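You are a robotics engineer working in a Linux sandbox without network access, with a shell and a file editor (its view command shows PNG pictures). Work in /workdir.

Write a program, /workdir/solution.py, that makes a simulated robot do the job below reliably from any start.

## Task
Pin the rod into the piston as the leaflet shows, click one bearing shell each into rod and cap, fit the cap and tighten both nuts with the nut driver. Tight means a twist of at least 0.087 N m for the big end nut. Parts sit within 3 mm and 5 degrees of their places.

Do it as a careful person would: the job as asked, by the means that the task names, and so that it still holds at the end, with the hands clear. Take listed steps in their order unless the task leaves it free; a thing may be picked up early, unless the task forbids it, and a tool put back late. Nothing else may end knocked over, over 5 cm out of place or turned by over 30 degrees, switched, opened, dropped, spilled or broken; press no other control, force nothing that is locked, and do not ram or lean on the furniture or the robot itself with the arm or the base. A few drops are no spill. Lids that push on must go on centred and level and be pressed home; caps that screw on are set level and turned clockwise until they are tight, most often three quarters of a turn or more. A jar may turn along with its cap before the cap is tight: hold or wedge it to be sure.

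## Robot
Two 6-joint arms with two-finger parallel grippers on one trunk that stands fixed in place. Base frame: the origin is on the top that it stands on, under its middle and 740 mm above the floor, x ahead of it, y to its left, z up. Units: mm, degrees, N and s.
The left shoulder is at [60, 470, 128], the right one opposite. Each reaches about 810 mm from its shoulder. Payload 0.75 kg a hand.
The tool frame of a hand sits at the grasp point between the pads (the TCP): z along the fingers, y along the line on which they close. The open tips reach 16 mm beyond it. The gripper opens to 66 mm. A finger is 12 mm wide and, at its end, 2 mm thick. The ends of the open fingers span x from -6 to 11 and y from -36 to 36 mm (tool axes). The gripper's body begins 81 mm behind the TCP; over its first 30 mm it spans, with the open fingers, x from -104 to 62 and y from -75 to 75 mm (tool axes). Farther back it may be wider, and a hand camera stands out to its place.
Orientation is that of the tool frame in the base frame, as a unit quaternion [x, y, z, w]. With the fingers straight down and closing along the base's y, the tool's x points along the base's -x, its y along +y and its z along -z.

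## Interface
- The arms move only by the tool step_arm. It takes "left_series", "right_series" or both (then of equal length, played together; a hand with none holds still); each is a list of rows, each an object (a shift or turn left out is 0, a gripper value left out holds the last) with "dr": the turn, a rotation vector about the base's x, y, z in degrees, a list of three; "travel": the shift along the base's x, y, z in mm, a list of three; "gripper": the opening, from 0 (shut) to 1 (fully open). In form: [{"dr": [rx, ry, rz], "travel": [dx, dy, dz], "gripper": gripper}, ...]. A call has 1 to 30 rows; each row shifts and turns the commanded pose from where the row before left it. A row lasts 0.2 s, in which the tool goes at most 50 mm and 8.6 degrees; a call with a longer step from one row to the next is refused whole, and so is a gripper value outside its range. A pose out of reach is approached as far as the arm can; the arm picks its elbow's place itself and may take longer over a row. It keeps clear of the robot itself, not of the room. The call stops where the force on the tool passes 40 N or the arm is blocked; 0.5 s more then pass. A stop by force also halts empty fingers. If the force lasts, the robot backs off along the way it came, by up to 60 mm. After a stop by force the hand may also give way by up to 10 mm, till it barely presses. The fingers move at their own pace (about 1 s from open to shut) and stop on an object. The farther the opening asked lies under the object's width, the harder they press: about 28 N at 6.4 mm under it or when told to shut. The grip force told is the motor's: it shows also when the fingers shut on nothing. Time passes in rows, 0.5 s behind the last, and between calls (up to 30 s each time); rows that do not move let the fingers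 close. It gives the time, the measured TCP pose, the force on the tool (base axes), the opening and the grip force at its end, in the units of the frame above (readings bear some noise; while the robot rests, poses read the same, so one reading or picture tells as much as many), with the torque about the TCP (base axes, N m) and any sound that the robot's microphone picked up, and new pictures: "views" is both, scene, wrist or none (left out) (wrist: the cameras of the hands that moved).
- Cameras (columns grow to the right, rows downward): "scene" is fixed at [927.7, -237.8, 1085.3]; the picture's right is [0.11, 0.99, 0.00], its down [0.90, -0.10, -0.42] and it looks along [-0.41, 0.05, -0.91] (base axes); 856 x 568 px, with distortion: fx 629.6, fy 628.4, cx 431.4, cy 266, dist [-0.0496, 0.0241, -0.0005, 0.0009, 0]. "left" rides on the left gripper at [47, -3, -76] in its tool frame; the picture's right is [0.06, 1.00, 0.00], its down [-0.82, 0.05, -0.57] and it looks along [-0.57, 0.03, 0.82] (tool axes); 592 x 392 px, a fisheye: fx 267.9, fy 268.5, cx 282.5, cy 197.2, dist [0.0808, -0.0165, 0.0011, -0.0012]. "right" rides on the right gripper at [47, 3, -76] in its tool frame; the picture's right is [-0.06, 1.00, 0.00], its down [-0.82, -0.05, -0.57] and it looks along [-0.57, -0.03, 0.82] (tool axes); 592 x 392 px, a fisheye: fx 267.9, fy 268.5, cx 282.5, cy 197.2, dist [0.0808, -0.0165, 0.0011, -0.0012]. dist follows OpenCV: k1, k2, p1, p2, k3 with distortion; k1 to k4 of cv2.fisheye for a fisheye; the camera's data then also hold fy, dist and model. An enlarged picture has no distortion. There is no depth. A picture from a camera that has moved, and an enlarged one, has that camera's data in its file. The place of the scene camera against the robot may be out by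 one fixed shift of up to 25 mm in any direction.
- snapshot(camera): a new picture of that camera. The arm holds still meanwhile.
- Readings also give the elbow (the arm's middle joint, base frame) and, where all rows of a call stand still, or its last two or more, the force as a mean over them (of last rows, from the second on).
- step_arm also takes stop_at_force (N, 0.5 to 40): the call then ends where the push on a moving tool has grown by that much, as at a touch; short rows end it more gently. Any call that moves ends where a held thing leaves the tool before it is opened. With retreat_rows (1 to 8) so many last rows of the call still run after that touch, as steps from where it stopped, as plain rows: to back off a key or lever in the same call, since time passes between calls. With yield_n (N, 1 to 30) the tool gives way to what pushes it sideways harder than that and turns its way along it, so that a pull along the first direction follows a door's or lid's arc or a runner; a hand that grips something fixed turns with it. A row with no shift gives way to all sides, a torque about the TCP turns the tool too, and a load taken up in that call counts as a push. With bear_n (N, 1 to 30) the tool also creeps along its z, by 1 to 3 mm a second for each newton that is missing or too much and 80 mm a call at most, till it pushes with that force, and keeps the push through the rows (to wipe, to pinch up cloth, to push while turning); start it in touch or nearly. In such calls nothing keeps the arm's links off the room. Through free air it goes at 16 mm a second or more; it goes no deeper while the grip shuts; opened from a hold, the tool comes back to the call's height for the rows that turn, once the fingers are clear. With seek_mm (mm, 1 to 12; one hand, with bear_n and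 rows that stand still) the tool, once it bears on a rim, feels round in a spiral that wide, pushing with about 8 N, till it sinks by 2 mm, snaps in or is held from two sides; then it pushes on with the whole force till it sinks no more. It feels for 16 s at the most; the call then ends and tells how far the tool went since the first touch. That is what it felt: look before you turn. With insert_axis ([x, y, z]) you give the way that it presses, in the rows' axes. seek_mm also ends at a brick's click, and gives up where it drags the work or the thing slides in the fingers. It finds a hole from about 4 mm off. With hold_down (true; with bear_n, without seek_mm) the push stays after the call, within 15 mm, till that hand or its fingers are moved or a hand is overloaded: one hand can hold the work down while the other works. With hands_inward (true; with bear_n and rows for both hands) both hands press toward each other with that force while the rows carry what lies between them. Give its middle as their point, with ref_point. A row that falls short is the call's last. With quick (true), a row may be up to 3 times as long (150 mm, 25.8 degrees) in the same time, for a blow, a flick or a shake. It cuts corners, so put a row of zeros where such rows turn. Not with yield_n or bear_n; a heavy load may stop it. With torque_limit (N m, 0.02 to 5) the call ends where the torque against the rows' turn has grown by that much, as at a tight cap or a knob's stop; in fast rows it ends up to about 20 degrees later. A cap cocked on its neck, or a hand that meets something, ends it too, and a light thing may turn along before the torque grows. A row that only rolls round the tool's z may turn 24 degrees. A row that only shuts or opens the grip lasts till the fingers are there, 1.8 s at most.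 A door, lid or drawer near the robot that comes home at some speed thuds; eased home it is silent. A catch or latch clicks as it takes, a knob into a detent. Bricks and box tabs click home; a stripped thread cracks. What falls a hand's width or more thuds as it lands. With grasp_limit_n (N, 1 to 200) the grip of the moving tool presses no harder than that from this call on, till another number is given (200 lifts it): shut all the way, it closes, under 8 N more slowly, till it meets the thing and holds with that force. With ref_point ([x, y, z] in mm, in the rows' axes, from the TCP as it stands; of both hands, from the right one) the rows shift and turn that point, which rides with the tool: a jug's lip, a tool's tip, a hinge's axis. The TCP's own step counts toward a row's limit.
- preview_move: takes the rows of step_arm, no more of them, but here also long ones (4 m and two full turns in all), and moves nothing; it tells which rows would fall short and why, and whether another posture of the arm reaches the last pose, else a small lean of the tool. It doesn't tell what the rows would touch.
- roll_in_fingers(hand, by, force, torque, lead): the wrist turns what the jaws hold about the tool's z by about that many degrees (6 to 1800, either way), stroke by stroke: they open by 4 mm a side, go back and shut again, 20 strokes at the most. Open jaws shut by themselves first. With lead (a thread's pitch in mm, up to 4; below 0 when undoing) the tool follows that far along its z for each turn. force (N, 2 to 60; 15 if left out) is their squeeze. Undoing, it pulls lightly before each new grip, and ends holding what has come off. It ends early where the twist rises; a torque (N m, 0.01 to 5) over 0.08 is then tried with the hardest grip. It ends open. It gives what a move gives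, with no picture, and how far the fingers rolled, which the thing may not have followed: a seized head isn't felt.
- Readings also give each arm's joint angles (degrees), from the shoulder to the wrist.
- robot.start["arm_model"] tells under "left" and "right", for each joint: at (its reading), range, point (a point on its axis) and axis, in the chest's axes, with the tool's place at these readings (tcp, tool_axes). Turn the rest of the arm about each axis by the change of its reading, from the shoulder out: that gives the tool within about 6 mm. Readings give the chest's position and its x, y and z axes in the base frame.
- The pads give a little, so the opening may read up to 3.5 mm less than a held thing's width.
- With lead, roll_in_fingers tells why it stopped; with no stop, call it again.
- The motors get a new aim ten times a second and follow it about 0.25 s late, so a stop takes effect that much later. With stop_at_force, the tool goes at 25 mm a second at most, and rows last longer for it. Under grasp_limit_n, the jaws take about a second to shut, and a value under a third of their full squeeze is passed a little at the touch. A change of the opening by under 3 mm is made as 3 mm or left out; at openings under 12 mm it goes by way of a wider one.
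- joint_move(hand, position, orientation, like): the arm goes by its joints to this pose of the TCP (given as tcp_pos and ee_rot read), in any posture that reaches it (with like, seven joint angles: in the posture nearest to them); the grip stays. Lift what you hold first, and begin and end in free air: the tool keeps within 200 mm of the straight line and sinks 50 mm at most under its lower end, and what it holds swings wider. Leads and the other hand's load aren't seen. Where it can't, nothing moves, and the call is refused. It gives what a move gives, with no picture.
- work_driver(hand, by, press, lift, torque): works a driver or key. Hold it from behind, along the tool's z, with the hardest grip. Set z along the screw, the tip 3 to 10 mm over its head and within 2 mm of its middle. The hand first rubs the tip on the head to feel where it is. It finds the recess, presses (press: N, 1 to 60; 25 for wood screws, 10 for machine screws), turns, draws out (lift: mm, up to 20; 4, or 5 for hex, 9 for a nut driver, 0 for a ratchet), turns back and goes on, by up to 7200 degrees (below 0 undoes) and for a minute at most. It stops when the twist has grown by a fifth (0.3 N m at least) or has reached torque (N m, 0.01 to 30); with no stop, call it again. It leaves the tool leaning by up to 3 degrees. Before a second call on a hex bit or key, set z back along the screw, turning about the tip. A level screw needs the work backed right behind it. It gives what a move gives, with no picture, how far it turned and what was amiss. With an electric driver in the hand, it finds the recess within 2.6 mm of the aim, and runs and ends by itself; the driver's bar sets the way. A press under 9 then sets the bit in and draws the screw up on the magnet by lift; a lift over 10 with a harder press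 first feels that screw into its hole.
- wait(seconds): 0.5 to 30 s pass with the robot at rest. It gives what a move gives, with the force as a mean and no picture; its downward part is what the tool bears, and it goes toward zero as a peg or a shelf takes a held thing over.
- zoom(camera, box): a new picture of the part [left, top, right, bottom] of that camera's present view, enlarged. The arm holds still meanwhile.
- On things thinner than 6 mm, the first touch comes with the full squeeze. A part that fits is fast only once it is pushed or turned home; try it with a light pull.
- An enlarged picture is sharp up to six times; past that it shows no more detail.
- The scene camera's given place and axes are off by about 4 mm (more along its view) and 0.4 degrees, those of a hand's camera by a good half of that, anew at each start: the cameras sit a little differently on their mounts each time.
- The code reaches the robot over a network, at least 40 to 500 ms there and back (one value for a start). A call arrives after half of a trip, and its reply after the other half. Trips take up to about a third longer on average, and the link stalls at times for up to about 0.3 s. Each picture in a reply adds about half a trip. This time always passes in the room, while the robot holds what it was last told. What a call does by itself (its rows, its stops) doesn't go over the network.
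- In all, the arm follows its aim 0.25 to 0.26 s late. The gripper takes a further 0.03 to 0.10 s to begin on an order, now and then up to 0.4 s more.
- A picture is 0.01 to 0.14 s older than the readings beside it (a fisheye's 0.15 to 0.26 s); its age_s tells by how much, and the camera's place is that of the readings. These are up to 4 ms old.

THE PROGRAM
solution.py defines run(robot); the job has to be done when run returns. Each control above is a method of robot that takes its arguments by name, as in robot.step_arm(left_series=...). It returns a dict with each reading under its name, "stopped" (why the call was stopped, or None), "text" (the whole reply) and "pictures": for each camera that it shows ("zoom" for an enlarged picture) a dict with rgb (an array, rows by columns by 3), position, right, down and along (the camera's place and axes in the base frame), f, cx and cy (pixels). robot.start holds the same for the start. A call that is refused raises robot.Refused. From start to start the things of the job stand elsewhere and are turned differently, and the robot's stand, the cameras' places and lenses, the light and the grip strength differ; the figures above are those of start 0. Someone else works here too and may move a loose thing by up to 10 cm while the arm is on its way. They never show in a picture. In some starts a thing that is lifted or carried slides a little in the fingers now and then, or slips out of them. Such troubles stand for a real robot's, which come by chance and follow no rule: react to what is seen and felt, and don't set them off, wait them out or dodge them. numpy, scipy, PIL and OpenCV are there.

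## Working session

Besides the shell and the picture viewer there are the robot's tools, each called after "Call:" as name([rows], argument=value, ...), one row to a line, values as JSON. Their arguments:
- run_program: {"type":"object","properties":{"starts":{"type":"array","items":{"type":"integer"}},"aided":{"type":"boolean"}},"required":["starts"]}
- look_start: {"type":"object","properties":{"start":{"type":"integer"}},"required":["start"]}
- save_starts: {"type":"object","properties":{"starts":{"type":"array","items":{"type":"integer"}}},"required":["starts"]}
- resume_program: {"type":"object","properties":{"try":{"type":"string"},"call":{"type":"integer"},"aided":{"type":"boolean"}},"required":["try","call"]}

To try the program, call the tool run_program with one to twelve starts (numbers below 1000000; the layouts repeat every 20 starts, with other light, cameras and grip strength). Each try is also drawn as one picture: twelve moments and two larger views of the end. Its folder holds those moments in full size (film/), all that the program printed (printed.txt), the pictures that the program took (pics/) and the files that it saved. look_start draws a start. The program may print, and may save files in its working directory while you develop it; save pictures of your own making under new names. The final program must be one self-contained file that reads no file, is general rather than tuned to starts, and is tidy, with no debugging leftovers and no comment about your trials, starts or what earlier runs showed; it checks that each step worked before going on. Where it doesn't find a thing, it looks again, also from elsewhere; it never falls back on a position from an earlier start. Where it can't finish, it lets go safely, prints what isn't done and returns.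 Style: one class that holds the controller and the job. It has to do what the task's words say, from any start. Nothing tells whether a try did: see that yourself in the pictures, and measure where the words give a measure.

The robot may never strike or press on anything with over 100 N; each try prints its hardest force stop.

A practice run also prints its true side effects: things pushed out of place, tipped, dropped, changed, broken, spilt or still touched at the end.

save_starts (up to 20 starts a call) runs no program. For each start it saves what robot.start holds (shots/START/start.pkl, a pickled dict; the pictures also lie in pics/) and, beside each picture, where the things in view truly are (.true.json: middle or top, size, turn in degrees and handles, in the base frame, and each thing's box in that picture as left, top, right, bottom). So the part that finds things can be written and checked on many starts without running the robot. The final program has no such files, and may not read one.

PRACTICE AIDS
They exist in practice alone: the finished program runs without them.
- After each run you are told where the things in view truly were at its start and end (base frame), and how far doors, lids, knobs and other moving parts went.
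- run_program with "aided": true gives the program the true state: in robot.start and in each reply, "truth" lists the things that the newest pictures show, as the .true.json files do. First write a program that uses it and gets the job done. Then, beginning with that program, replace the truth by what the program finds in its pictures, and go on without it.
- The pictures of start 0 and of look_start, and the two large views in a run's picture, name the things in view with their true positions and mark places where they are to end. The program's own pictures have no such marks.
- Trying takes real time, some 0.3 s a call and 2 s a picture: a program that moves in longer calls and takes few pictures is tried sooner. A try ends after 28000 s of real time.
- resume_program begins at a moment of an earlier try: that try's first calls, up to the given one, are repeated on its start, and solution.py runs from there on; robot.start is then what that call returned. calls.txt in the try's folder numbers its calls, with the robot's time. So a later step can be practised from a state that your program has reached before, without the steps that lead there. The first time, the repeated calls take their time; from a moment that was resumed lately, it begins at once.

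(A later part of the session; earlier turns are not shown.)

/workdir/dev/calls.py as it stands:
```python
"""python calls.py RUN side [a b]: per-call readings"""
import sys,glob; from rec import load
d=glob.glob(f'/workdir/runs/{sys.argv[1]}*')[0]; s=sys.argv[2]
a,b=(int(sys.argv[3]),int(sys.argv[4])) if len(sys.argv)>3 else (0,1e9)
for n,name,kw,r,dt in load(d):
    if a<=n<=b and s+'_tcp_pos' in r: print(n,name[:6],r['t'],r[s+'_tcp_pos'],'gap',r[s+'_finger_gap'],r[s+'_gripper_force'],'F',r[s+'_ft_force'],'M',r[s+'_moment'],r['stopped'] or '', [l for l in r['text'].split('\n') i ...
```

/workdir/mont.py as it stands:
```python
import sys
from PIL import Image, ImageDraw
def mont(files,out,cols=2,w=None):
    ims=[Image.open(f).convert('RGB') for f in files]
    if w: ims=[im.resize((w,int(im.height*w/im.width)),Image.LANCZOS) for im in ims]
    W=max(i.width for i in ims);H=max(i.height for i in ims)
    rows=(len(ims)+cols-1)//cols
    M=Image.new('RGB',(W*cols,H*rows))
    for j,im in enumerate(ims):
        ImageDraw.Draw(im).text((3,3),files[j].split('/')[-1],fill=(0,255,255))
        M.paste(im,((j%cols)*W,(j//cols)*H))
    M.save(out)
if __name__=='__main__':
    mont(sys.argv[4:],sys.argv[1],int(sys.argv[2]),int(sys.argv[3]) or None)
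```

```bash
cd /workdir; cp -r src old/src_065; for s in 32; do grep -E "=== STEP|TROUBLE|SOUND|STOP|FAIL|located|NONE|choose|arc" runs/065_start$s/log.txt | tail -32; done; awk '/=== STEP 11/{f=1} f' runs/065_start32/log.txt | head -120 | cut -c1-190
```

```text
[519 t766] choose nut 2 ld 3.8 10 tilt 44 head -87 x [-0.03  0.72 -0.69] at [-83.  87.  34.] 0.1s
[539 t792] arc left tilt 44 head 5 x [-0.71 -0.06 -0.7 ] at [-7. -1. 19.] 90.0
[561 t820] === STEP 9 starting the nut 1
[566 t833] located nut 1 [-123.06  -73.89   15.06   -0.01   -0.03  -16.83]
[566 t833] choose nut 1 rd 7.7 10 tilt 44 head 13 x [-0.7  -0.16 -0.7 ] at [-130.  -76.   34.] 0.1s
[584 t854] arc right tilt 44 head 55 x [-0.41 -0.59 -0.7 ] at [-3. -5. 20.] 30.0
[591 t864] look right scene FAIL rod:0.91/419 cap:0.92/669 nut 1:0.44/76 board:0.92/1234 1.7s
[609 t885] === STEP 10 tightening the nut 2
[609 t885] choose driver ld 3.7 30.5 tilt 55 head 60 x [-0.29 -0.5  -0.82] at [ 18. 277.  80.] 0.1s
[655 t944] arc left tilt 60 head 10 x [-0.49 -0.09 -0.87] at [-4. -1. 63.] 100.0
[745 t1180] === STEP 11 tightening the nut 1
[745 t1180] choose driver ld 3.7 30.5 tilt 56 head -27 x [-0.51  0.24 -0.82] at [ -3.  36. 248.] 0.2s
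[788 t1227] arc left tilt 65 head -5 x [-0.42  0.04 -0.91] at [-5.  0. 63.] 75.0
[829 t1331] look left scene FAIL rod:0.94/193 cap:0.93/480 driver:0.40/130 board:0.89/777 1.3s
[831 t1331] look left scene FAIL rod:0.92/189 cap:0.92/480 driver:0.41/133 board:0.88/763 1.6s
[831 t1331] TROUBLE Unfinished('the driver is not where it should be') miss_thing:1198 < expect:1846 < turn:2579 < tighten:2590 < logged:70
[967 t1671] located driver [-325.54   27.67   86.93  159.89   14.99   66.66]
[967 t1671] choose driver NONE 0.0 0.1s
[967 t1671] TROUBLE Unfinished('no hand can bring the driver to its place') check:1194 < fetch:2061 < fetch_driver:2526 < seat_driver:2531 < tighten:2563
[974 t1693] choose driver NONE 0.0 0.1s
[974 t1693] TROUBLE Unfinished('no hand can bring the driver to its place') check:1194 < fetch:2061 < fetch_driver:2526 < seat_driver:2531 < tighten:2563
[979 t1702] choose driver NONE 0.0 0.1s
[979 t1702] TROUBLE Unfinished('no hand can bring the driver to its place') check:1194 < fetch:2061 < fetch_driver:2526 < seat_driver:2531 < tighten:2563
[984 t1710] choose driver NONE 0.0 0.1s
[984 t1710] TROUBLE Unfinished('no hand can bring the driver to its place') check:1194 < fetch:2061 < fetch_driver:2526 < seat_driver:2531 < tighten:2563
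[989 t1719] choose driver NONE 0.0 0.1s
[989 t1719] TROUBLE Unfinished('no hand can bring the driver to its place') check:1194 < fetch:2061 < fetch_driver:2526 < seat_driver:2531 < tighten:2563
[994 t1728] choose driver NONE 0.0 0.1s
[994 t1728] TROUBLE Unfinished('no hand can bring the driver to its place') check:1194 < fetch:2061 < fetch_driver:2526 < seat_driver:2531 < tighten:2563
[999 t1737] choose driver NONE 0.0 0.1s
[999 t1737] TROUBLE Unfinished('no hand can bring the driver to its place') check:1194 < fetch:2061 < fetch_driver:2526 < seat_driver:2531 < tighten:2563
[999 t1737] === STEP 12 putting the driver back
[745 t1180] === STEP 11 tightening the nut 1
[745 t1180] choose driver ld 3.7 30.5 tilt 56 head -27 x [-0.51  0.24 -0.82] at [ -3.  36. 248.] 0.2s
[746 t1184] travel left tilt 55 head -27 x [-0.52  0.24 -0.82] at [-32.  50. 265.] 0.1s
[748 t1185] look left ok board:0.96/155 0.0s
[750 t1187] look left ok driver:0.82/175 board:1.00/17 0.0s
[753 t1190] look left ok driver:0.82/173 board:0.93/41 0.0s
[754 t1191] settle left 0.75 in 1
[755 t1192] fingers left 0 -> 26.8 force 32.2
[759 t1196] look left ok driver:0.79/142 board:0.86/19 0.1s
[760 t1199] travel left tilt 56 head -34 x [-0.49  0.29 -0.82] at [ -1. -27. 278.] 0.1s
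[763 t1200] look left scene ok rod:0.92/203 cap:0.91/269 driver:0.89/208 board:0.89/816 0.2s
[763 t1200]       rod [ 0.5   1.01  0.   -0.81  0.06  0.03]
[767 t1204] look left scene ok cap:0.94/365 driver:0.88/229 board:0.88/833 nut 1:0.97/89 rod:0.92/203 0.2s
[777 t1216] settle left 0.75 in 10
[778 t1217] advance driver to [  0.63 -28.87 200.4 ] short 0.9 off [ 0.1   0.11  0.89  0.11 -0.02  0.15]
[781 t1218] look left scene ok rod:0.93/208 cap:0.93/409 driver:0.89/235 board:0.88/888 0.2s
[781 t1218]    offset driver [-0.02  0.06  1.03  0.05 -0.03  0.18]
[782 t1220] advance driver to [  0.68 -28.93 195.79] short 1.1 off [ 0.11 -0.04  1.07  0.08 -0.12  0.02]
[785 t1222] look left scene ok rod:0.93/204 cap:0.94/444 driver:0.88/226 board:0.89/908 0.2s
[785 t1222]    offset driver [ 0.06  0.09  1.21  0.08 -0.12  0.05]
[787 t1226] fingers left 44 -> 43.8 force 0.0
[788 t1227] arc left tilt 65 head -5 x [-0.42  0.04 -0.91] at [-5.  0. 63.] 75.0
[789 t1230] travel left tilt 65 head -5 x [-0.43  0.03 -0.9 ] at [-38. -25. 272.] 0.1s
[792 t1231] look left scene ok rod:0.90/184 cap:0.94/511 driver:0.88/266 board:0.88/758 1.1s
[792 t1231]       rod [ 0.29 -1.84 -0.03  0.56 -0.02  0.05]
[792 t1231]    offset driver [ 1.71 -2.72 -0.65  1.09  0.63  0.34]
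[798 t1244] stroke 75.0 gap 31.2
[800 t1252] stroke 75.0 gap 28.8
[802 t1259] stroke 75.0 gap 27.4
[804 t1266] stroke 75.0 gap 27.8
[807 t1268] look left scene ok rod:0.92/188 cap:0.93/491 driver:0.88/260 board:0.89/775 0.2s
[807 t1268]       driver [-0.04 -0.04  0.05 -0.04 -0.04  6.71]
[807 t1268]       rod [ 0.08 -0.63 -0.01  0.09  0.01 -0.02]
[807 t1268]    offset driver [-0.28 -0.03 -0.   -0.02 -0.    6.66]
[809 t1277] stroke 75.0 gap 30.6
[811 t1284] stroke 75.0 gap 31.2
[813 t1291] stroke 75.0 gap 31.2
[815 t1298] stroke 75.0 gap 27.6
[818 t1299] look left scene ok rod:0.92/189 cap:0.92/460 driver:0.83/281 board:0.88/772 0.2s
[818 t1299]       driver [-0.04  0.03  0.16 -0.05 -0.03  8.95]
[818 t1299]    offset driver [-0.02 -0.04  0.14  0.01 -0.1   8.89]
[820 t1308] stroke 75.0 gap 27.6
[822 t1315] stroke 75.0 gap 30.4
[824 t1322] stroke 75.0 gap 31.4
[826 t1330] stroke 75.0 gap 28.6
[829 t1331] look left scene FAIL rod:0.94/193 cap:0.93/480 driver:0.40/130 board:0.89/777 1.3s
[829 t1331]       driver [-0.03  0.05  0.24  0.19  0.07  9.49]
[831 t1331] look scene ok board:0.95/1466 0.0s
[831 t1331] follow_board [-0.15 -0.29 -0.01  0.    0.   -0.01]
[831 t1331]    offset driver [ 0.06  0.32  0.   -0.    0.   -0.01]
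[831 t1331]    offset cap [-0.15  0.29 -0.    0.    0.    0.01]
[831 t1331] look left scene FAIL rod:0.92/189 cap:0.92/480 driver:0.41/133 board:0.88/763 1.6s
[831 t1331]       driver [-0.02  0.05  0.19  0.07 -0.09 -2.39]
[831 t1331] TROUBLE Unfinished('the driver is not where it should be') miss_thing:1198 < expect:1846 < turn:2579 < tighten:2590 < logged:70
[834 t1340] fingers left 44 -> 43.6 force 0.1
[837 t1348] travel left tilt 11 head -11 x [-0.9   0.39 -0.18] at [-246.  328.  337.] 0.1s
[839 t1348] look scene ok board:0.95/1502 0.0s
[839 t1348] follow_board [ 0.02 -0.01 -0.    0.   -0.   -0.  ]
[841 t1354] travel left tilt 53 head -57 x [-0.77 -0.62  0.14] at [-77.  30. 287.] 0.0s
[843 t1356] look left ok piston:0.79/83 board:0.92/474 0.0s
[845 t1356] rediscover driver False  1.4s
[845 t1356] inspect driver [  0. -32. 238.]
[846 t1362] travel left tilt 41 head -36 x [-0.48 -0.87  0.12] at [-103.  -12.  137.] 0.0s
[848 t1364] look left ok piston:0.82/208 board:0.95/682 0.0s
[849 t1364] rediscover driver False  0.1s
[850 t1364] rediscover driver False  0.1s
[851 t1372] travel left tilt 11 head -11 x [-0.91  0.38 -0.19] at [-247.  328.  339.] 0.0s
[853 t1380] travel left tilt 23 head -67 x [-0.85 -0.53  0.06] at [-121.   44.  208.] 0.0s
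[855 t1382] look left ok piston:0.82/131 board:0.95/653 0.0s
[857 t1382] rediscover driver False  1.9s
[858 t1388] travel left tilt 11 head -10 x [-0.9   0.38 -0.19] at [-248.  330.  337.] 0.0s
[859 t1388] inspect driver [-90  30  20]
[860 t1394] travel left tilt 17 head -78 x [-0.93 -0.37  0.05] at [-140.   56.  166.] 0.0s
[862 t1395] look left ok piston:0.85/142 board:0.93/674 0.0s
[863 t1395] rediscover driver False  0.1s
[864 t1395] rediscover driver False  0.1s
[865 t1402] travel left tilt 11 head -10 x [-0.91  0.38 -0.18] at [-247.  330.  336.] 0.0s
[867 t1411] travel left tilt 23 head -67 x [-0.85 -0.53  0.07] at [-121.   42.  197.] 0.0s
[869 t1412] look left ok piston:0.78/134 board:0.96/677 0.0s
[871 t1412] rediscover driver False  4.1s
[871 t1412] inspect driver [-66 -54  20]
[872 t1421] travel left tilt 36 head -81 x [-0.95 -0.29  0.1 ] at [-119.   21.  147.] 0.0s
[874 t1422] look left ok piston:0.84/193 board:0.94/734 0.0s
[875 t1422] rediscover driver False  0.1s
[876 t1422] rediscover driver False  0.2s
[877 t1428] travel left tilt 11 head -11 x [-0.91  0.38 -0.18] at [-246.  329.  339.] 0.0s
[879 t1438] travel left tilt 38 head -47 x [0.82 0.57 0.11] at [-76. 101. 202.] 0.0s
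[881 t1440] look left ok piston:0.66/53 board:0.92/521 0.0s
[883 t1440] rediscover driver False  3.1s
[883 t1440] inspect driver [-123 -204   20]
[884 t1450] travel left tilt 11 head -9 x [-0.9   0.39 -0.18] at [-248.  331.  335.] 0.0s
[885 t1454] travel right tilt 28 head 23 x [ 0.53 -0.85  0.08] at [-166. -269.  156.] 0.0s
[887 t1456] look right ok board:0.93/502 0.0s
[887 t1456]       right [ 0.49  0.84 -0.82 -0.15  0.02 -0.13]
[888 t1456] rediscover driver False  0.2s
[889 t1456] rediscover driver False  0.1s
[890 t1463] travel right tilt 9 head 17 x [-0.9  -0.42 -0.16] at [-250. -389.  337.] 0.0s
[891 t1463] inspect driver [-15 267  20]
[892 t1472] travel left tilt 28 head -35 x [-0.44 -0.89  0.08] at [-92. 268. 157.] 0.0s
[894 t1473] look left ok board:0.99/247 0.0s
[895 t1473] rediscover driver False  0.2s
[896 t1473] rediscover driver False  0.2s
[897 t1481] travel left tilt 11 head -12 x [-0.9   0.39 -0.19] at [-250.  329.  338.] 0.0s
[898 t1481] inspect driver [-40 -85   0]
[899 t1491] travel left tilt 59 head -82 x [-0.96 -0.23  0.15] at [-100.   31.  106.] 0.0s
[901 t1493] look left ok piston:0.88/193 board:0.92/729 0.0s
[902 t1493] rediscover driver False  0.1s
[903 t1493] rediscover driver False  0.1s
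[904 t1500] travel left tilt 11 head -10 x [-0.9   0.38 -0.19] at [-246.  329.  338.] 0.0s
[905 t1500] inspect driver [120 -85   0]
[906 t1513] travel right tilt 41 head 41 x [ 0.75 -0.65  0.11] at [  78. -177.  138.] 0.0s
[908 t1514] look right ok piston:0.86/59 board:0.91/668 0.0s
[909 t1514] rediscover driver False  0.2s
[910 t1514] rediscover driver False  0.1s
[911 t1524] travel right tilt 9 head 16 x [-0.9  -0.41 -0.16] at [-247. -388.  334.] 0.0s
[913 t1536] travel right tilt 50 head 47 x [ 0.8  -0.59  0.13] at [  82. -154.  184.] 0.0s
[915 t1538] look right ok piston:0.83/60 board:0.91/593 0.0s
[917 t1538] rediscover driver False  5.5s
[917 t1538] inspect driver [-200  -85    0]
[918 t1551] travel right tilt 9 head 15 x [-0.89 -0.42 -0.16] at [-247. -390.  336.] 0.0s
```

```bash
cd /workdir; ls runs/065_start32/look_08[0-4]*; python mont.py pics/m.png 2 900 runs/065_start32/look_0818_left.jpg runs/065_start32/look_0818_scene.jpg runs/065_start32/look_0829_left.jpg runs/065_start32/look_0829_scene.jpg runs/065_start32/look_0845_left_re.jpg runs/065_start32/look_0845_scene_re.jpg; cd dev; python calls.py 065_start32 left 818 830 | cut -c1-220
```

```text
runs/065_start32/look_0807_left.jpg
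runs/065_start32/look_0807_scene.jpg
runs/065_start32/look_0818_left.jpg
runs/065_start32/look_0818_scene.jpg
runs/065_start32/look_0829_left.jpg
runs/065_start32/look_0829_scene.jpg
runs/065_start32/look_0831_left.jpg
runs/065_start32/look_0831_scene.jpg
runs/065_start32/look_0839_scene.jpg
runs/065_start32/look_0843_left.jpg
runs/065_start32/look_0845_left_re.jpg
runs/065_start32/look_0845_scene_re.jpg
runs/065_start32/look_0848_left.jpg
runs/065_start32/look_0849_left_re.jpg
819 step_a 1305.4 [558.7, 8.4, 264.5] gap 27.6 8.2 F [-13.9, 7.0, -1.6] M [-0.03, -0.16, 0.26]  []
820 step_a 1308.5 [554.6, 5.0, 247.7] gap 43.6 0.2 F [-7.9, 12.3, -2.8] M [-0.15, 0.0, -0.18]  []
821 step_a 1312.8 [558.7, 8.8, 262.9] gap 30.4 7.8 F [-14.5, 9.0, -2.4] M [-0.15, -0.09, 0.17]  []
822 step_a 1315.4 [552.3, 3.5, 248.0] gap 44.2 0.1 F [-9.8, 14.0, -4.2] M [-0.09, 0.01, -0.14]  []
823 step_a 1319.8 [558.8, 9.3, 263.3] gap 31.4 8.3 F [-15.7, 10.1, -2.7] M [-0.11, -0.03, 0.24]  []
824 step_a 1322.4 [553.6, 3.7, 247.1] gap 44.4 0.1 F [-9.1, 13.3, -4.7] M [-0.11, 0.07, -0.09]  []
825 step_a 1327.3 [557.5, 8.5, 267.2] gap 28.6 8.7 F [-14.9, 6.4, -0.5] M [-0.05, -0.19, 0.24]  []
826 step_a 1329.9 [554.5, 3.7, 247.1] gap 43.6 0.1 F [-9.8, 14.2, -4.0] M [-0.11, 0.07, -0.12]  []
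827 wait 1331.2 [554.8, 4.1, 247.3] gap 43.6 0.1 F [-6.9, 9.7, -2.6] M [-0.02, -0.15, -0.12]  []
```

View /workdir/pics/m.png

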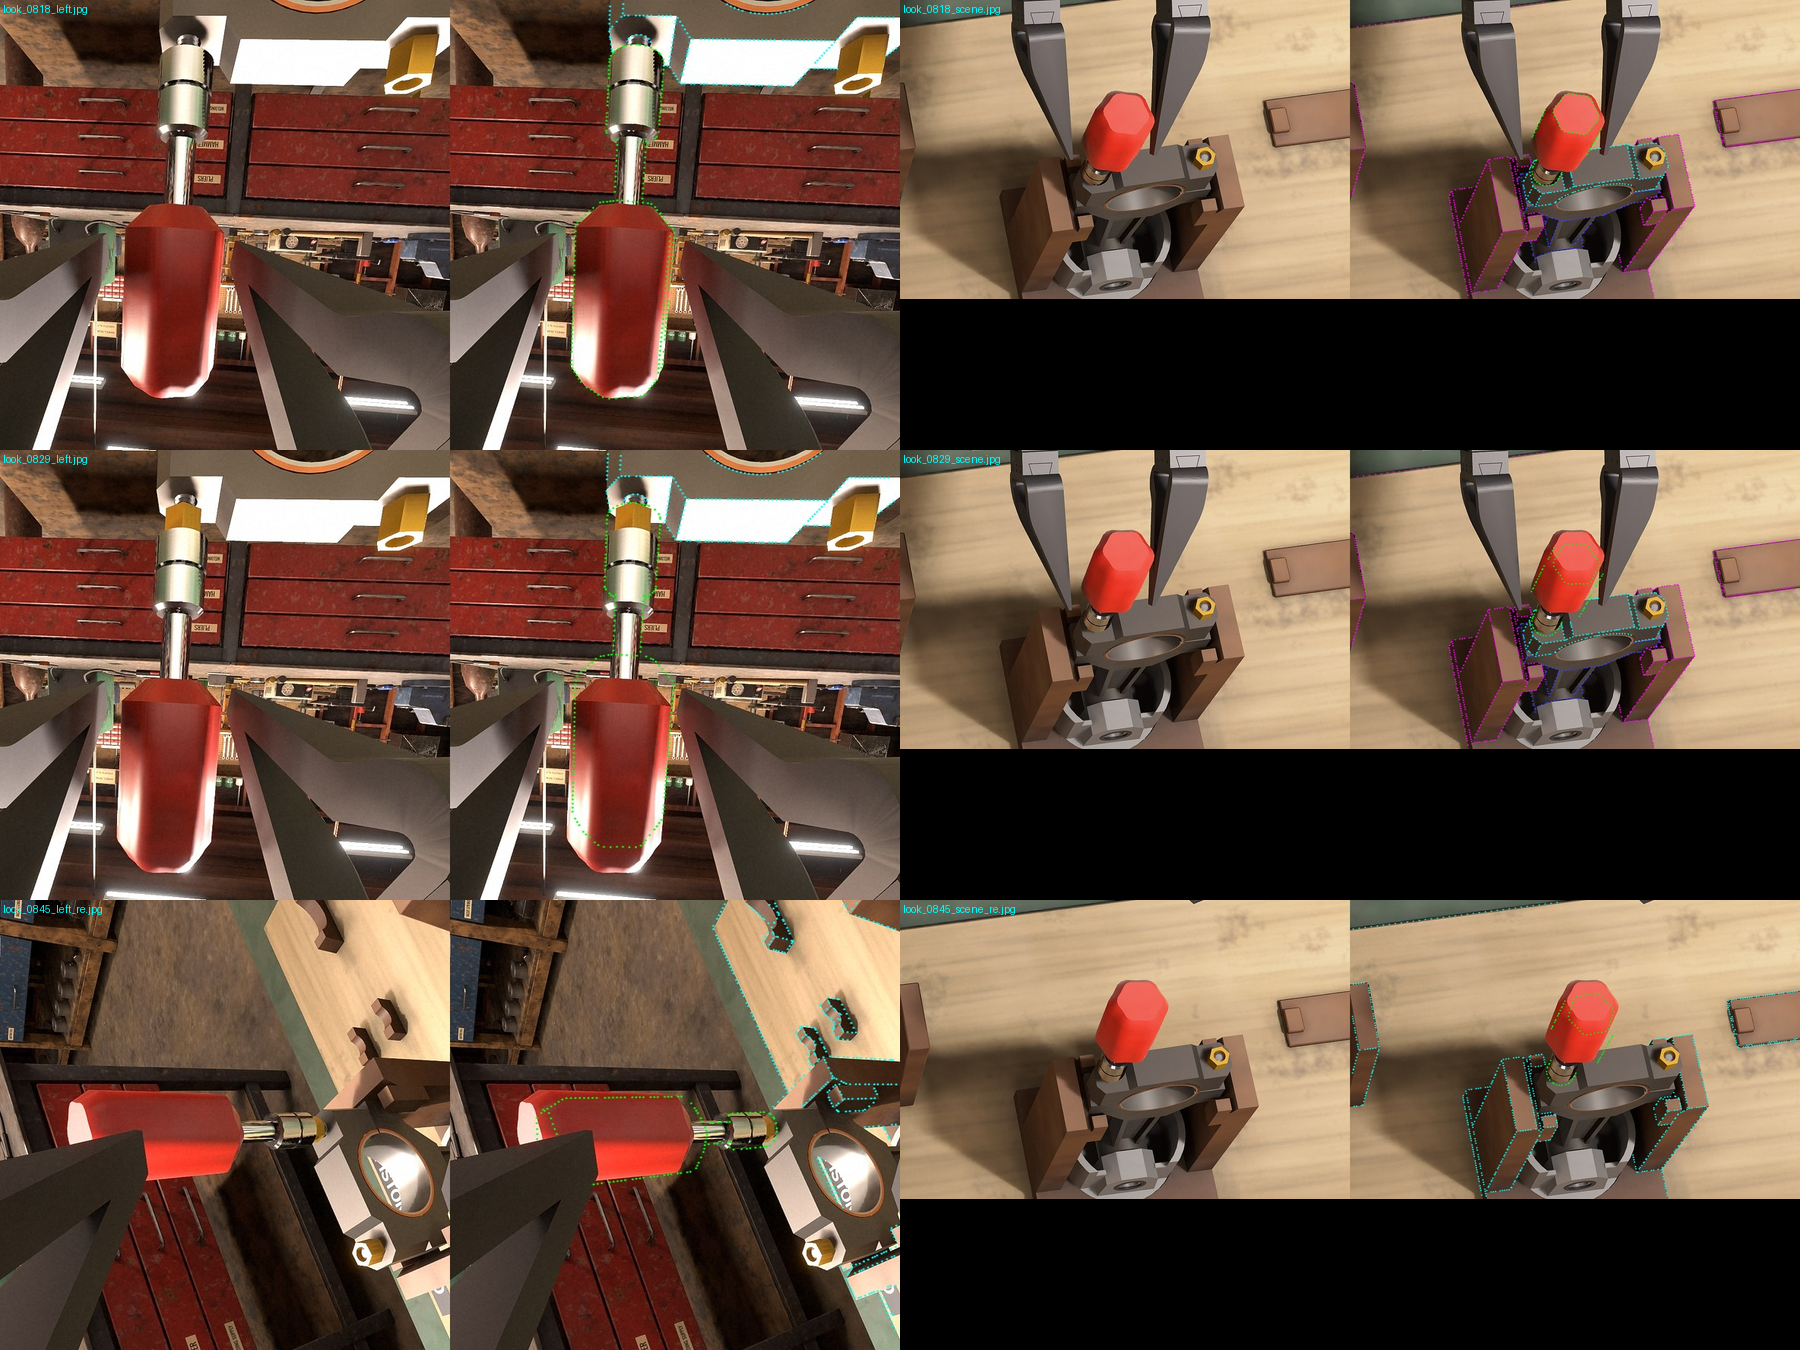

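```bash
cd /workdir; cat /tmp/p23.py; cd dev; cat calls.py; cat rec.py
```

```text
import sys; sys.path.insert(0,'/workdir/dev')
from off import *
for run,ck in eval(sys.argv[1]):
    d='/workdir/runs/'+run; J=offline(f'{d}/ck_s{ck}.pkl'); L=open(d+'/log.txt').read().split('\n')
    a=[int(l[1:].split()[0]) for l in L if f'=== STEP {ck} ' in l][0]; b=([int(l[1:].split()[0]) for l in L if f'=== STEP {ck+1} ' in l]+[9999])[0]
    arc=[l for l in L if ' arc ' in l and a<int(l[1:].split()[0])<b][0]; side=arc.split()[3]; print(run,arc)
    ns=[int(l[1:].split()[0]) for l in L if ' stroke ' in l and a<int(l[1:].split()[0])<b]
    C={n:(kw,r) for n,name,kw,r,dt in load(d)}
    for n in ns[:int(sys.argv[2])]:
        out=[]
        for m in (n-1,n):
            r=C[m][1]; J.note_posture(side,read_posture(r,side)); T=J.things[side].pose
            out+=[str(apply(T,PAD-9*Z).round(1)),'%.0f'%np.degrees(np.arccos(-T[2,2])),'y%.0f'%np.degrees(np.arcsin(T[2,1])),'gap',str(r[side+'_finger_gap']),'rows',str(len(C[m][0].get(side+'_series',[])))]
        print(n,' '.join(out))
"""python calls.py RUN side [a b]: per-call readings"""
import sys,glob; from rec import load
d=glob.glob(f'/workdir/runs/{sys.argv[1]}*')[0]; s=sys.argv[2]
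a,b=(int(sys.argv[3]),int(sys.argv[4])) if len(sys.argv)>3 else (0,1e9)
for n,name,kw,r,dt in load(d):
    if a<=n<=b and s+'_tcp_pos' in r: print(n,name[:6],r['t'],r[s+'_tcp_pos'],'gap',r[s+'_finger_gap'],r[s+'_gripper_force'],'F',r[s+'_ft_force'],'M',r[s+'_moment'],r['stopped'] or '', [l for l in r['text'].split('\n') if 'sound' in l or 'hear' in l])
import pickle, time
class Rec:
    """dev only: records calls and replies"""
    def __init__(s, robot):
        s.r=robot; s.start=robot.start; s.Refused=robot.Refused; s.f=open('calls.pkl','wb'); s.n=0
        s.put('start',{},robot.start,0)
    def put(s,name,kw,r,dt):
        q=dict(r); q['pictures']={c:{k:v for k,v in p.items() if k!='rgb'} for c,p in r.get('pictures',{}).items()}
        pickle.dump((s.n,name,kw,q,dt),s.f); s.f.flush(); s.n+=1
    def __getattr__(s,name):
        def f(**kw):
            t=time.time()
            r=getattr(s.r,name)(**kw); s.put(name,kw,r,time.time()-t); return r
        return f
def load(d):
    out=[]
    with open(d+'/calls.pkl','rb') as f:
        while True:
            try: out.append(pickle.load(f))
            except EOFError: return out
```

```bash
cd /workdir; for s in 34; do grep -E "=== STEP|TROUBLE|SOUND|STOP|FAIL|located|NONE|choose|arc" runs/065_start$s/log.txt | tail -22|cut -c1-190; done; awk '/=== STEP 11/{f=1} f' runs/065_start34/log.txt | head -60 | cut -c1-190
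```

```text
[550 t732] look left FAIL nut 2:0.00/0 board:0.62/45 0.8s
[553 t736] look left scene FAIL nut 2:0.00/0 board:0.68/142 1.8s
[555 t736] look left scene FAIL nut 2:0.00/0 board:0.70/147 1.9s
[555 t736] TROUBLE Unfinished('the nut 2 is not where it should be') miss_thing:1198 < expect:1846 < grasp:1822 < fetch:2065 < start_nut:2495
[572 t768] located nut 2 [-30.93 291.57  15.05  -0.    -0.02 -17.41]
[572 t768] choose nut 2 ld 4.8 10 tilt 44 head -47 x [-0.49  0.53 -0.69] at [-36. 297.  34.] 0.1s
[592 t789] arc left tilt 44 head -0 x [-0.72  0.   -0.7 ] at [-7. -0. 19.] 80.0
[617 t819] === STEP 9 starting the nut 1
[621 t829] located nut 1 [  2.32 192.26  15.07   0.04  -0.04  13.09]
[621 t829] choose nut 1 ls 15.0 10 tilt 25 head 43 x [0.66 0.62 0.42] at [ -4. 186.  33.] 0.1s
[650 t866] choose nut 1 ld 5.3 10 tilt 48 head -100 x [ 0.12  0.66 -0.74] at [-58.  97.  34.] 0.1s
[670 t886] arc left tilt 48 head -20 x [-0.63  0.23 -0.74] at [-8.  3. 19.] 45.0
[695 t916] === STEP 10 tightening the nut 2
[695 t916] choose driver ld 3.8 30.5 tilt 55 head 60 x [-0.29 -0.5  -0.82] at [ 18. 277.  80.] 0.1s
[758 t984] arc left tilt 65 head 10 x [-0.42 -0.07 -0.91] at [-5. -1. 63.] 100.0
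[849 t1220] === STEP 11 tightening the nut 1
[849 t1220] choose driver ld 3.7 30.5 tilt 55 head -10 x [-0.56  0.08 -0.82] at [ -4.  34. 248.] 0.2s
[891 t1260] arc right tilt 65 head 85 x [-0.04 -0.42 -0.91] at [-0. -5. 63.] 80.0
[916 t1325] SOUND heard: thud, thud 'thud, thud'
[918 t1332] TROUBLE Unfinished('the driver is not where it should be') miss_thing:1198 < expect:1846 < turn:2574 < tighten:2590 < logged:70
[1155 t1896] TROUBLE Unfinished('the driver is not to be found') check:1194 < locate:2155 < locate:94 < fetch_driver:2524 < seat_driver:2531
[1315 t2304] TROUBLE TimeoutError('dev time limit') take_in:15 < play:1538 < follow:1576 < travel:1733 < travel:60
[849 t1220] === STEP 11 tightening the nut 1
[849 t1220] choose driver ld 3.7 30.5 tilt 55 head -10 x [-0.56  0.08 -0.82] at [ -4.  34. 248.] 0.2s
[850 t1222] travel left tilt 55 head -10 x [-0.56  0.08 -0.82] at [-36.  39. 271.] 0.1s
[852 t1223] look left ok board:0.98/46 0.0s
[854 t1225] look left ok board:0.93/28 driver:0.78/155 0.0s
[857 t1227] look left ok board:0.91/39 driver:0.81/163 0.0s
[858 t1229] settle left 0.50 in 1
[859 t1230] fingers left 0 -> 30.7 force 32.9
[864 t1234] look left ok driver:0.86/173 0.1s
[864 t1234]       driver [ 0.52  0.63 -0.27  0.85 -0.72  0.36]
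[865 t1236] travel left tilt 55 head -35 x [-0.49  0.31 -0.82] at [ -3. -26. 279.] 0.1s
[868 t1238] look left scene ok rod:0.92/46 board:0.89/372 driver:0.68/201 cap:0.88/246 1.0s
[872 t1241] look left scene ok nut 1:0.93/136 rod:0.92/55 board:0.89/456 cap:0.89/335 driver:0.69/226 1.1s
[872 t1241]       rod [ 0.12  0.62  0.04 -0.48  0.09 -0.1 ]
[880 t1251] settle left 0.36 in 8
[881 t1252] advance driver to [  0.06 -29.1  200.14] short 1.2 off [ 0.3  -0.83  1.2   0.1   0.   -0.2 ]
[884 t1253] look left scene ok rod:0.90/62 board:0.87/500 driver:0.82/296 cap:0.89/395 0.2s
[884 t1253]       driver [-0.62 -0.43  0.43 -0.78  1.08  0.94]
[884 t1253]       rod [-0.7   0.17 -0.01 -0.21 -0.22 -0.49]
[884 t1253]    offset driver [-0.27 -0.12  1.02 -0.98  1.18  1.12]
[885 t1254] advance driver to [ -1.05 -29.43 195.51] short 1.2 off [-0.2   0.48  1.17  0.22  0.    0.01]
[888 t1256] look left scene ok rod:0.95/54 board:0.88/479 driver:0.80/296 cap:0.91/432 0.2s
[888 t1256]       driver [ 0.02 -0.1   0.12 -0.05 -0.13  0.72]
[888 t1256]    offset driver [-0.37  0.04  1.55  0.25 -0.23  0.67]
[890 t1258] fingers left 44 -> 43.7 force 0.1
[891 t1260] arc right tilt 65 head 85 x [-0.04 -0.42 -0.91] at [-0. -5. 63.] 80.0
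[892 t1264] travel left tilt 11 head -28 x [-0.93  0.33 -0.18] at [-251.  325.  338.] 0.1s
[893 t1268] travel right tilt 65 head 84 x [-0.04 -0.43 -0.9 ] at [ -2. -65. 277.] 0.0s
[896 t1270] look right scene ok rod:0.88/58 board:0.91/491 driver:0.82/344 cap:0.86/333 0.2s
[896 t1270]       driver [-0.02 -0.06  0.06 -0.05  0.03  2.22]
[896 t1270]       rod [ 0.22 -1.83  0.02  0.28  0.17 -0.17]
[896 t1270]    offset driver [ 2.68 -0.8  -0.28  0.11  0.68  2.44]
[901 t1280] stroke 80.0 gap 31.0
[903 t1286] stroke 80.0 gap 28.8
[905 t1293] stroke 80.0 gap 27.6
[907 t1300] stroke 80.0 gap 30.7
[910 t1302] look right scene ok rod:0.81/52 board:0.89/487 driver:0.81/334 cap:0.89/348 0.2s
[910 t1302]       driver [ 0.02  0.02  0.07  0.16 -0.13 -8.84]
[910 t1302]       rod [ 0.52 -0.71 -0.01  0.19  0.08 -0.2 ]
[910 t1302]    offset driver [ 0.64  0.06 -0.07  0.42 -0.1  11.24]
[912 t1310] stroke 80.0 gap 30.7
[914 t1317] stroke 80.0 gap 27.3
[916 t1325] SOUND heard: thud, thud 'thud, thud'
[916 t1325] stroke 80.0 gap 27.3
[918 t1332] stroke 80.0 gap 20.5
[918 t1332] TROUBLE Unfinished('the driver is not where it should be') miss_thing:1198 < expect:1846 < turn:2574 < tighten:2590 < logged:70
[922 t1336] fingers right 44 -> 44.3 force 0.0
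[924 t1342] travel right tilt 8 head 28 x [-0.89 -0.43 -0.14] at [-249. -390.  338.] 0.0s
[926 t1342] look scene ok board:0.94/1222 0.0s
[926 t1342] follow_board [-0.03 -0.7   0.   -0.   -0.   -0.01]
[928 t1347] travel left tilt 52 head -69 x [-0.88 -0.45  0.14] at [-64.  42. 288.] 0.0s
[930 t1348] look left ok board:0.92/418 piston:0.78/80 0.0s
[932 t1348] rediscover driver False  1.3s
[932 t1348] inspect driver [  0. -33. 239.]
[933 t1355] travel left tilt 40 head -44 x [-0.58 -0.81  0.11] at [-96.  -2. 141.] 0.0s
[935 t1356] look left ok board:0.93/644 piston:0.85/222 0.0s
[936 t1356] rediscover driver False  0.1s
[937 t1356] rediscover driver False  0.1s
[938 t1362] travel left tilt 11 head -27 x [-0.93  0.32 -0.18] at [-251.  325.  338.] 0.0s
[940 t1372] travel left tilt 43 head -60 x [-0.79 -0.61  0.12] at [-75.  65. 197.] 0.0s
```

```bash
cd /workdir; python /tmp/p23.py "[('065_start32',11),('065_start34',11),('065_start34',10),('065_start39',11),('065_start33',11),('065_start50',11)]" 12; cd dev; python calls.py 065_start34 right 898 919 | cut -c1-200
```

```text
065_start32 [788 t1227] arc left tilt 65 head -5 x [-0.42  0.04 -0.91] at [-5.  0. 63.] 75.0
798 [  0.6 -31.  253.8] 65 y-0 gap 31.2 rows 13 [ -0.9 -33.6 252.7] 65 y-0 gap 44.2 rows 7
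800 [  0.5 -31.9 253.3] 66 y0 gap 28.8 rows 13 [  0.1 -33.7 251.3] 65 y-0 gap 43.8 rows 7
802 [  1.1 -33.5 251.5] 65 y-0 gap 27.4 rows 13 [ -1.1 -33.7 252.4] 65 y0 gap 44.4 rows 7
804 [  0.6 -33.7 253.4] 66 y0 gap 27.8 rows 13 [ -1.3 -34.7 250.8] 65 y-0 gap 43.8 rows 7
809 [  0.6 -33.  257.3] 66 y0 gap 30.6 rows 13 [ -1.3 -35.4 251. ] 65 y0 gap 43.6 rows 7
811 [  1.2 -31.7 253.4] 65 y0 gap 31.2 rows 13 [ -1.4 -33.8 251.7] 65 y0 gap 44.2 rows 7
813 [  0.4 -32.9 253. ] 65 y0 gap 31.2 rows 13 [ -0.7 -33.5 249.6] 65 y-0 gap 44.2 rows 7
815 [  1.3 -33.3 250.9] 65 y0 gap 27.6 rows 13 [ -0.  -34.1 251.2] 65 y0 gap 43.6 rows 7
820 [  0.7 -32.7 252.4] 65 y0 gap 27.6 rows 13 [ -0.1 -33.  250.4] 65 y0 gap 43.6 rows 7
822 [  0.7 -32.3 250.7] 65 y0 gap 30.4 rows 13 [ -2.5 -34.6 250.5] 65 y0 gap 44.2 rows 7
824 [  0.8 -31.9 251.2] 65 y-0 gap 31.4 rows 13 [ -1.1 -34.2 249.7] 65 y0 gap 44.4 rows 7
826 [ -0.4 -32.7 255.1] 66 y0 gap 28.6 rows 13 [ -0.2 -34.3 249.7] 65 y0 gap 43.6 rows 7
065_start34 [891 t1260] arc right tilt 65 head 85 x [-0.04 -0.42 -0.91] at [-0. -5. 63.] 80.0
901 [  0.2 -32.8 250.7] 65 y0 gap 31.0 rows 12 [  1.8 -33.5 251.7] 65 y0 gap 44.0 rows 6
903 [  1.1 -32.2 252.6] 65 y-0 gap 28.8 rows 12 [  2.6 -33.6 252. ] 65 y0 gap 44.0 rows 6
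905 [ -0.7 -32.6 254.3] 65 y0 gap 27.6 rows 12 [  0.6 -33.6 252.2] 65 y0 gap 44.3 rows 6
907 [  0.3 -32.1 254.1] 66 y0 gap 30.7 rows 12 [  1.2 -34.2 251. ] 65 y0 gap 43.7 rows 6
912 [  0.8 -32.5 252.2] 65 y0 gap 30.7 rows 12 [  3.5 -34.9 251.6] 65 y0 gap 43.7 rows 6
914 [  0.5 -31.6 257.1] 66 y0 gap 27.3 rows 12 [  2.  -33.8 251.3] 65 y0 gap 44.3 rows 6
916 [  1.3 -32.5 254.5] 66 y0 gap 27.3 rows 12 [  3.  -35.2 250.1] 65 y0 gap 44.3 rows 6
918 [  0.6 -31.5 249.2] 65 y0 gap 20.5 rows 12 [  1.1 -33.7 252.6] 65 y-0 gap 44.3 rows 6
065_start34 [758 t984] arc left tilt 65 head 10 x [-0.42 -0.07 -0.91] at [-5. -1. 63.] 100.0
768 [  1.2  33.1 252.6] 66 y0 gap 31.3 rows 17 [  0.6  32.3 252.8] 65 y-0 gap 44.3 rows 9
770 [  1.2  32.8 254.1] 66 y0 gap 27.3 rows 17 [  1.4  32.6 251.1] 65 y-0 gap 44.3 rows 9
772 [  0.8  32.4 252.2] 66 y0 gap 29.4 rows 17 [  0.4  32.3 251.7] 65 y-0 gap 44.3 rows 9
774 [  0.9  33.7 252.9] 66 y0 gap 31.3 rows 17 [  0.   31.1 250.7] 65 y-0 gap 44.3 rows 9
779 [  1.6  33.8 252.1] 66 y0 gap 27.3 rows 17 [  0.7  32.6 250.6] 65 y-0 gap 44.3 rows 9
781 [  1.1  33.6 251.5] 66 y-0 gap 30.7 rows 17 [  0.6  32.3 251.3] 65 y-0 gap 43.7 rows 9
783 [  1.2  34.5 252. ] 66 y0 gap 30.7 rows 17 [ -0.2  31.6 250.3] 65 y-0 gap 43.7 rows 9
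785 [  1.1  33.5 251.5] 66 y-0 gap 27.3 rows 17 [  0.1  32.2 250.9] 65 y-0 gap 44.3 rows 9
790 [  1.3  33.  251.8] 66 y-0 gap 30.7 rows 17 [  0.6  33.  249.4] 65 y-0 gap 43.7 rows 9
792 [  1.2  32.4 251.1] 66 y0 gap 28.2 rows 17 [  0.5  32.3 248.5] 65 y-0 gap 44.3 rows 9
794 [  1.8  33.6 249.1] 66 y-0 gap 28.2 rows 17 [ -0.1  32.2 248.7] 65 y-0 gap 44.0 rows 9
796 [  0.9  34.4 248.6] 66 y0 gap 31.3 rows 17 [ -0.2  32.7 249. ] 65 y-0 gap 44.3 rows 9
065_start39 [808 t1128] arc left tilt 65 head -5 x [-0.42  0.04 -0.91] at [-5.  0. 63.] 75.0
817 [ -0.2 -32.5 254.1] 65 y0 gap 28.3 rows 13 [ -0.8 -33.1 252.2] 65 y0 gap 44.2 rows 7
819 [  0.1 -33.  253.6] 65 y0 gap 27.6 rows 13 [ -1.5 -33.6 252. ] 65 y0 gap 43.7 rows 7
821 [ -0.4 -31.8 254.7] 66 y0 gap 28.3 rows 13 [ -1.3 -34.4 251.7] 65 y0 gap 44.5 rows 7
823 [ -0.1 -32.2 253. ] 65 y0 gap 30.7 rows 13 [ -0.7 -33.3 252.3] 65 y0 gap 43.7 rows 7
828 [ -1.  -33.4 253.9] 66 y0 gap 31.5 rows 13 [ -1.2 -35.  251.8] 65 y0 gap 44.2 rows 7
830 [ -0.3 -32.8 253.4] 65 y0 gap 27.8 rows 13 [ -1.6 -33.5 252.5] 65 y0 gap 43.7 rows 7
832 [  0.  -31.6 252.9] 65 y0 gap 27.6 rows 13 [ -0.9 -33.3 251.7] 65 y0 gap 43.7 rows 7
834 [  0.2 -33.  253.4] 66 y0 gap 28.6 rows 13 [ -1.6 -34.3 250.9] 65 y0 gap 43.7 rows 7
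839 [ -0.4 -33.3 252. ] 65 y0 gap 30.9 rows 13 [ -1.2 -34.5 251.1] 65 y0 gap 43.9 rows 7
841 [ -0.8 -33.7 252. ] 65 y0 gap 30.9 rows 13 [ -1.8 -34.7 251.3] 65 y0 gap 43.9 rows 7
843 [  0.  -33.  252.2] 65 y0 gap 27.6 rows 13 [ -2.4 -34.8 251.6] 65 y0 gap 44.5 rows 7
845 [ -0.7 -32.8 253.3] 65 y0 gap 27.6 rows 13 [ -1.6 -33.9 251.4] 65 y0 gap 44.5 rows 7
065_start33 [830 t1213] arc right tilt 65 head 80 x [-0.07 -0.42 -0.91] at [-1. -5. 63.] 70.0
840 [ -0.1 -31.9 254.2] 65 y0 gap 30.8 rows 12 [  1.4 -33.7 253.2] 65 y-0 gap 43.7 rows 6
842 [  0.8 -32.3 254.9] 65 y0 gap 31.5 rows 12 [  2.3 -34.8 252.8] 65 y0 gap 44.5 rows 6
844 [  0.2 -32.6 254.5] 66 y0 gap 30.8 rows 12 [  2.  -34.3 250.9] 65 y0 gap 43.7 rows 6
846 [ -0.2 -32.2 252.1] 65 y0 gap 28.1 rows 12 [  3.3 -33.7 251.7] 65 y0 gap 44.5 rows 6
851 [ -0.4 -31.5 253. ] 65 y-0 gap 27.4 rows 12 [  1.5 -34.3 251.7] 65 y-0 gap 44.5 rows 6
853 [  0.4 -32.1 252.6] 65 y0 gap 28.1 rows 12 [  2.8 -32.8 251.5] 65 y-0 gap 44.1 rows 6
855 [ -0.7 -32.3 252.3] 65 y0 gap 28.9 rows 12 [  2.3 -34.3 250.8] 65 y0 gap 43.7 rows 6
857 [ -0.3 -31.8 251.7] 65 y-0 gap 30.4 rows 12 [  2.3 -34.5 250.9] 65 y-0 gap 44.5 rows 6
862 [ -0.6 -32.6 252.1] 66 y0 gap 31.2 rows 12 [  1.9 -34.4 251.8] 65 y0 gap 44.5 rows 6
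864 [ -0.7 -32.6 252.3] 65 y0 gap 31.2 rows 12 [  1.8 -33.4 250.9] 65 y0 gap 44.1 rows 6
866 [  0.3 -32.4 253. ] 66 y0 gap 28.9 rows 12 [  3.3 -34.4 250.6] 65 y-0 gap 43.7 rows 6
868 [ -0.7 -31.8 252. ] 66 y0 gap 27.4 rows 12 [  2.1 -34.2 250.8] 65 y-0 gap 44.5 rows 6
065_start50 [879 t1216] arc right tilt 60 head 90 x [ 0.   -0.5  -0.87] at [ 0. -4. 63.] 110.0
888 [  1.4 -33.8 252.9] 60 y1 gap 29.3 rows 17 [  0.8 -33.2 253.5] 60 y0 gap 44.5 rows 9
890 [  1.  -34.  253.8] 61 y1 gap 31.0 rows 17 [  1.4 -33.6 251.9] 60 y0 gap 43.9 rows 9
892 [  1.1 -33.7 252.5] 60 y1 gap 31.1 rows 17 [  1.  -33.1 251.5] 60 y0 gap 44.3 rows 9
894 [  2.  -34.3 252. ] 60 y1 gap 27.7 rows 17 [  0.3 -32.7 251.4] 60 y-0 gap 43.7 rows 9
899 [  0.3 -33.8 251.3] 60 y1 gap 27.5 rows 17 [  0.5 -33.2 251.2] 61 y0 gap 44.5 rows 9
901 [  0.7 -33.6 251.8] 60 y1 gap 28.3 rows 17 [  0.3 -33.6 250.3] 61 y0 gap 44.3 rows 9
903 [  1.1 -33.7 250.5] 60 y0 gap 29.0 rows 17 [ -0.1 -33.3 250.5] 61 y0 gap 43.9 rows 9
905 [  0.9 -33.8 250.6] 60 y1 gap 30.8 rows 17 [  0.2 -33.2 251.2] 61 y0 gap 43.7 rows 9
910 [ -0.1 -33.7 250.9] 61 y0 gap 31.3 rows 8 [  1.3 -34.4 249.7] 61 y0 gap 44.5 rows 4
915 [  0.6 -33.6 250.2] 61 y1 gap 27.4 rows 17 [  0.3 -33.6 249.8] 61 y0 gap 44.3 rows 9
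917 [  1.2 -33.9 249.8] 61 y1 gap 27.9 rows 17 [  0.4 -33.3 249.3] 61 y0 gap 43.9 rows 9
919 [  1.  -34.  249.1] 60 y1 gap 28.6 rows 17 [  1.2 -33.4 248.9] 61 y-0 gap 43.7 rows 9
898 joint_ 1272.2 [553.5, -14.6, 265.9] gap 43.7 0.2 F [-14.6, -8.8, -4.2] M [-0.1, 0.06, 0.21]  []
899 joint_ 1273.1 [554.3, -5.1, 261.0] gap 43.7 0.1 F [-15.0, -8.4, -3.2] M [0.12, -0.05, -0.14]  []
900 step_a 1277.0 [543.1, 5.3, 258.0] gap 31.0 8.3 F [-8.6, -13.2, -0.3] M [0.07, 0.08, 0.11]  []
901 step_a 1279.6 [555.3, -6.5, 258.6] gap 44.0 0.0 F [-13.6, -8.1, -2.6] M [-0.09, -0.09, -0.08]  []
902 step_a 1283.5 [544.0, 5.9, 259.9] gap 28.8 8.3 F [-8.5, -14.1, -2.0] M [0.07, 0.08, 0.1]  []
903 step_a 1286.1 [556.2, -6.4, 259.1] gap 44.0 0.0 F [-13.7, -7.5, -3.4] M [-0.09, -0.07, -0.1]  []
904 step_a 1290.2 [542.1, 5.5, 261.5] gap 27.6 7.6 F [-6.5, -11.3, -1.0] M [0.09, 0.03, 0.1]  []
905 step_a 1292.8 [554.2, -6.5, 259.1] gap 44.3 0.1 F [-14.3, -7.5, -3.4] M [-0.09, -0.04, -0.04]  []
906 step_a 1297.1 [543.0, 6.0, 261.2] gap 30.7 8.5 F [-8.0, -12.9, -0.8] M [0.08, -0.11, 0.16]  []
907 step_a 1300.5 [554.8, -7.0, 258.0] gap 43.7 0.1 F [-13.3, -9.2, -3.5] M [-0.05, -0.1, -0.08]  []
908 wait 1301.6 [554.4, -7.0, 258.6] gap 43.7 0.0 F [-15.8, -8.0, -4.9] M [-0.02, -0.12, -0.17]  []
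911 step_a 1307.5 [543.6, 5.6, 259.4] gap 30.7 9.3 F [-8.4, -14.2, -2.2] M [0.11, 0.06, 0.17]  []
912 step_a 1310.1 [557.1, -7.8, 258.6] gap 43.7 0.1 F [-12.9, -7.9, -4.1] M [-0.05, -0.05, -0.08]  []
913 step_a 1314.2 [543.2, 6.5, 264.3] gap 27.3 8.5 F [-8.2, -10.9, 0.1] M [0.1, 0.01, 0.13]  []
914 step_a 1317.3 [555.6, -6.8, 258.2] gap 44.3 0.0 F [-13.6, -7.7, -3.6] M [-0.04, -0.05, -0.06]  []
915 step_a 1321.6 [544.0, 5.5, 261.7] gap 27.3 7.7 F [-7.1, -11.4, -1.3] M [0.13, 0.02, 0.09]  []
916 step_a 1325.0 [556.7, -8.1, 257.0] gap 44.3 0.1 F [-14.2, -8.9, -3.8] M [-0.08, -0.05, -0.09]  ['heard: thud, thud']
917 step_a 1329.3 [543.5, 6.5, 256.4] gap 20.5 0.0 F [-8.4, -12.9, -2.6] M [0.0, -0.06, 0.01]  []
918 step_a 1332.2 [554.7, -6.7, 259.4] gap 44.3 0.1 F [-15.0, -8.0, -3.3] M [0.04, -0.12, -0.14]  []
919 joint_ 1333.1 [554.3, -6.4, 259.6] gap 44.3 0.0 F [-14.3, -8.4, -3.6] M [0.05, -0.12, -0.19]  []
```

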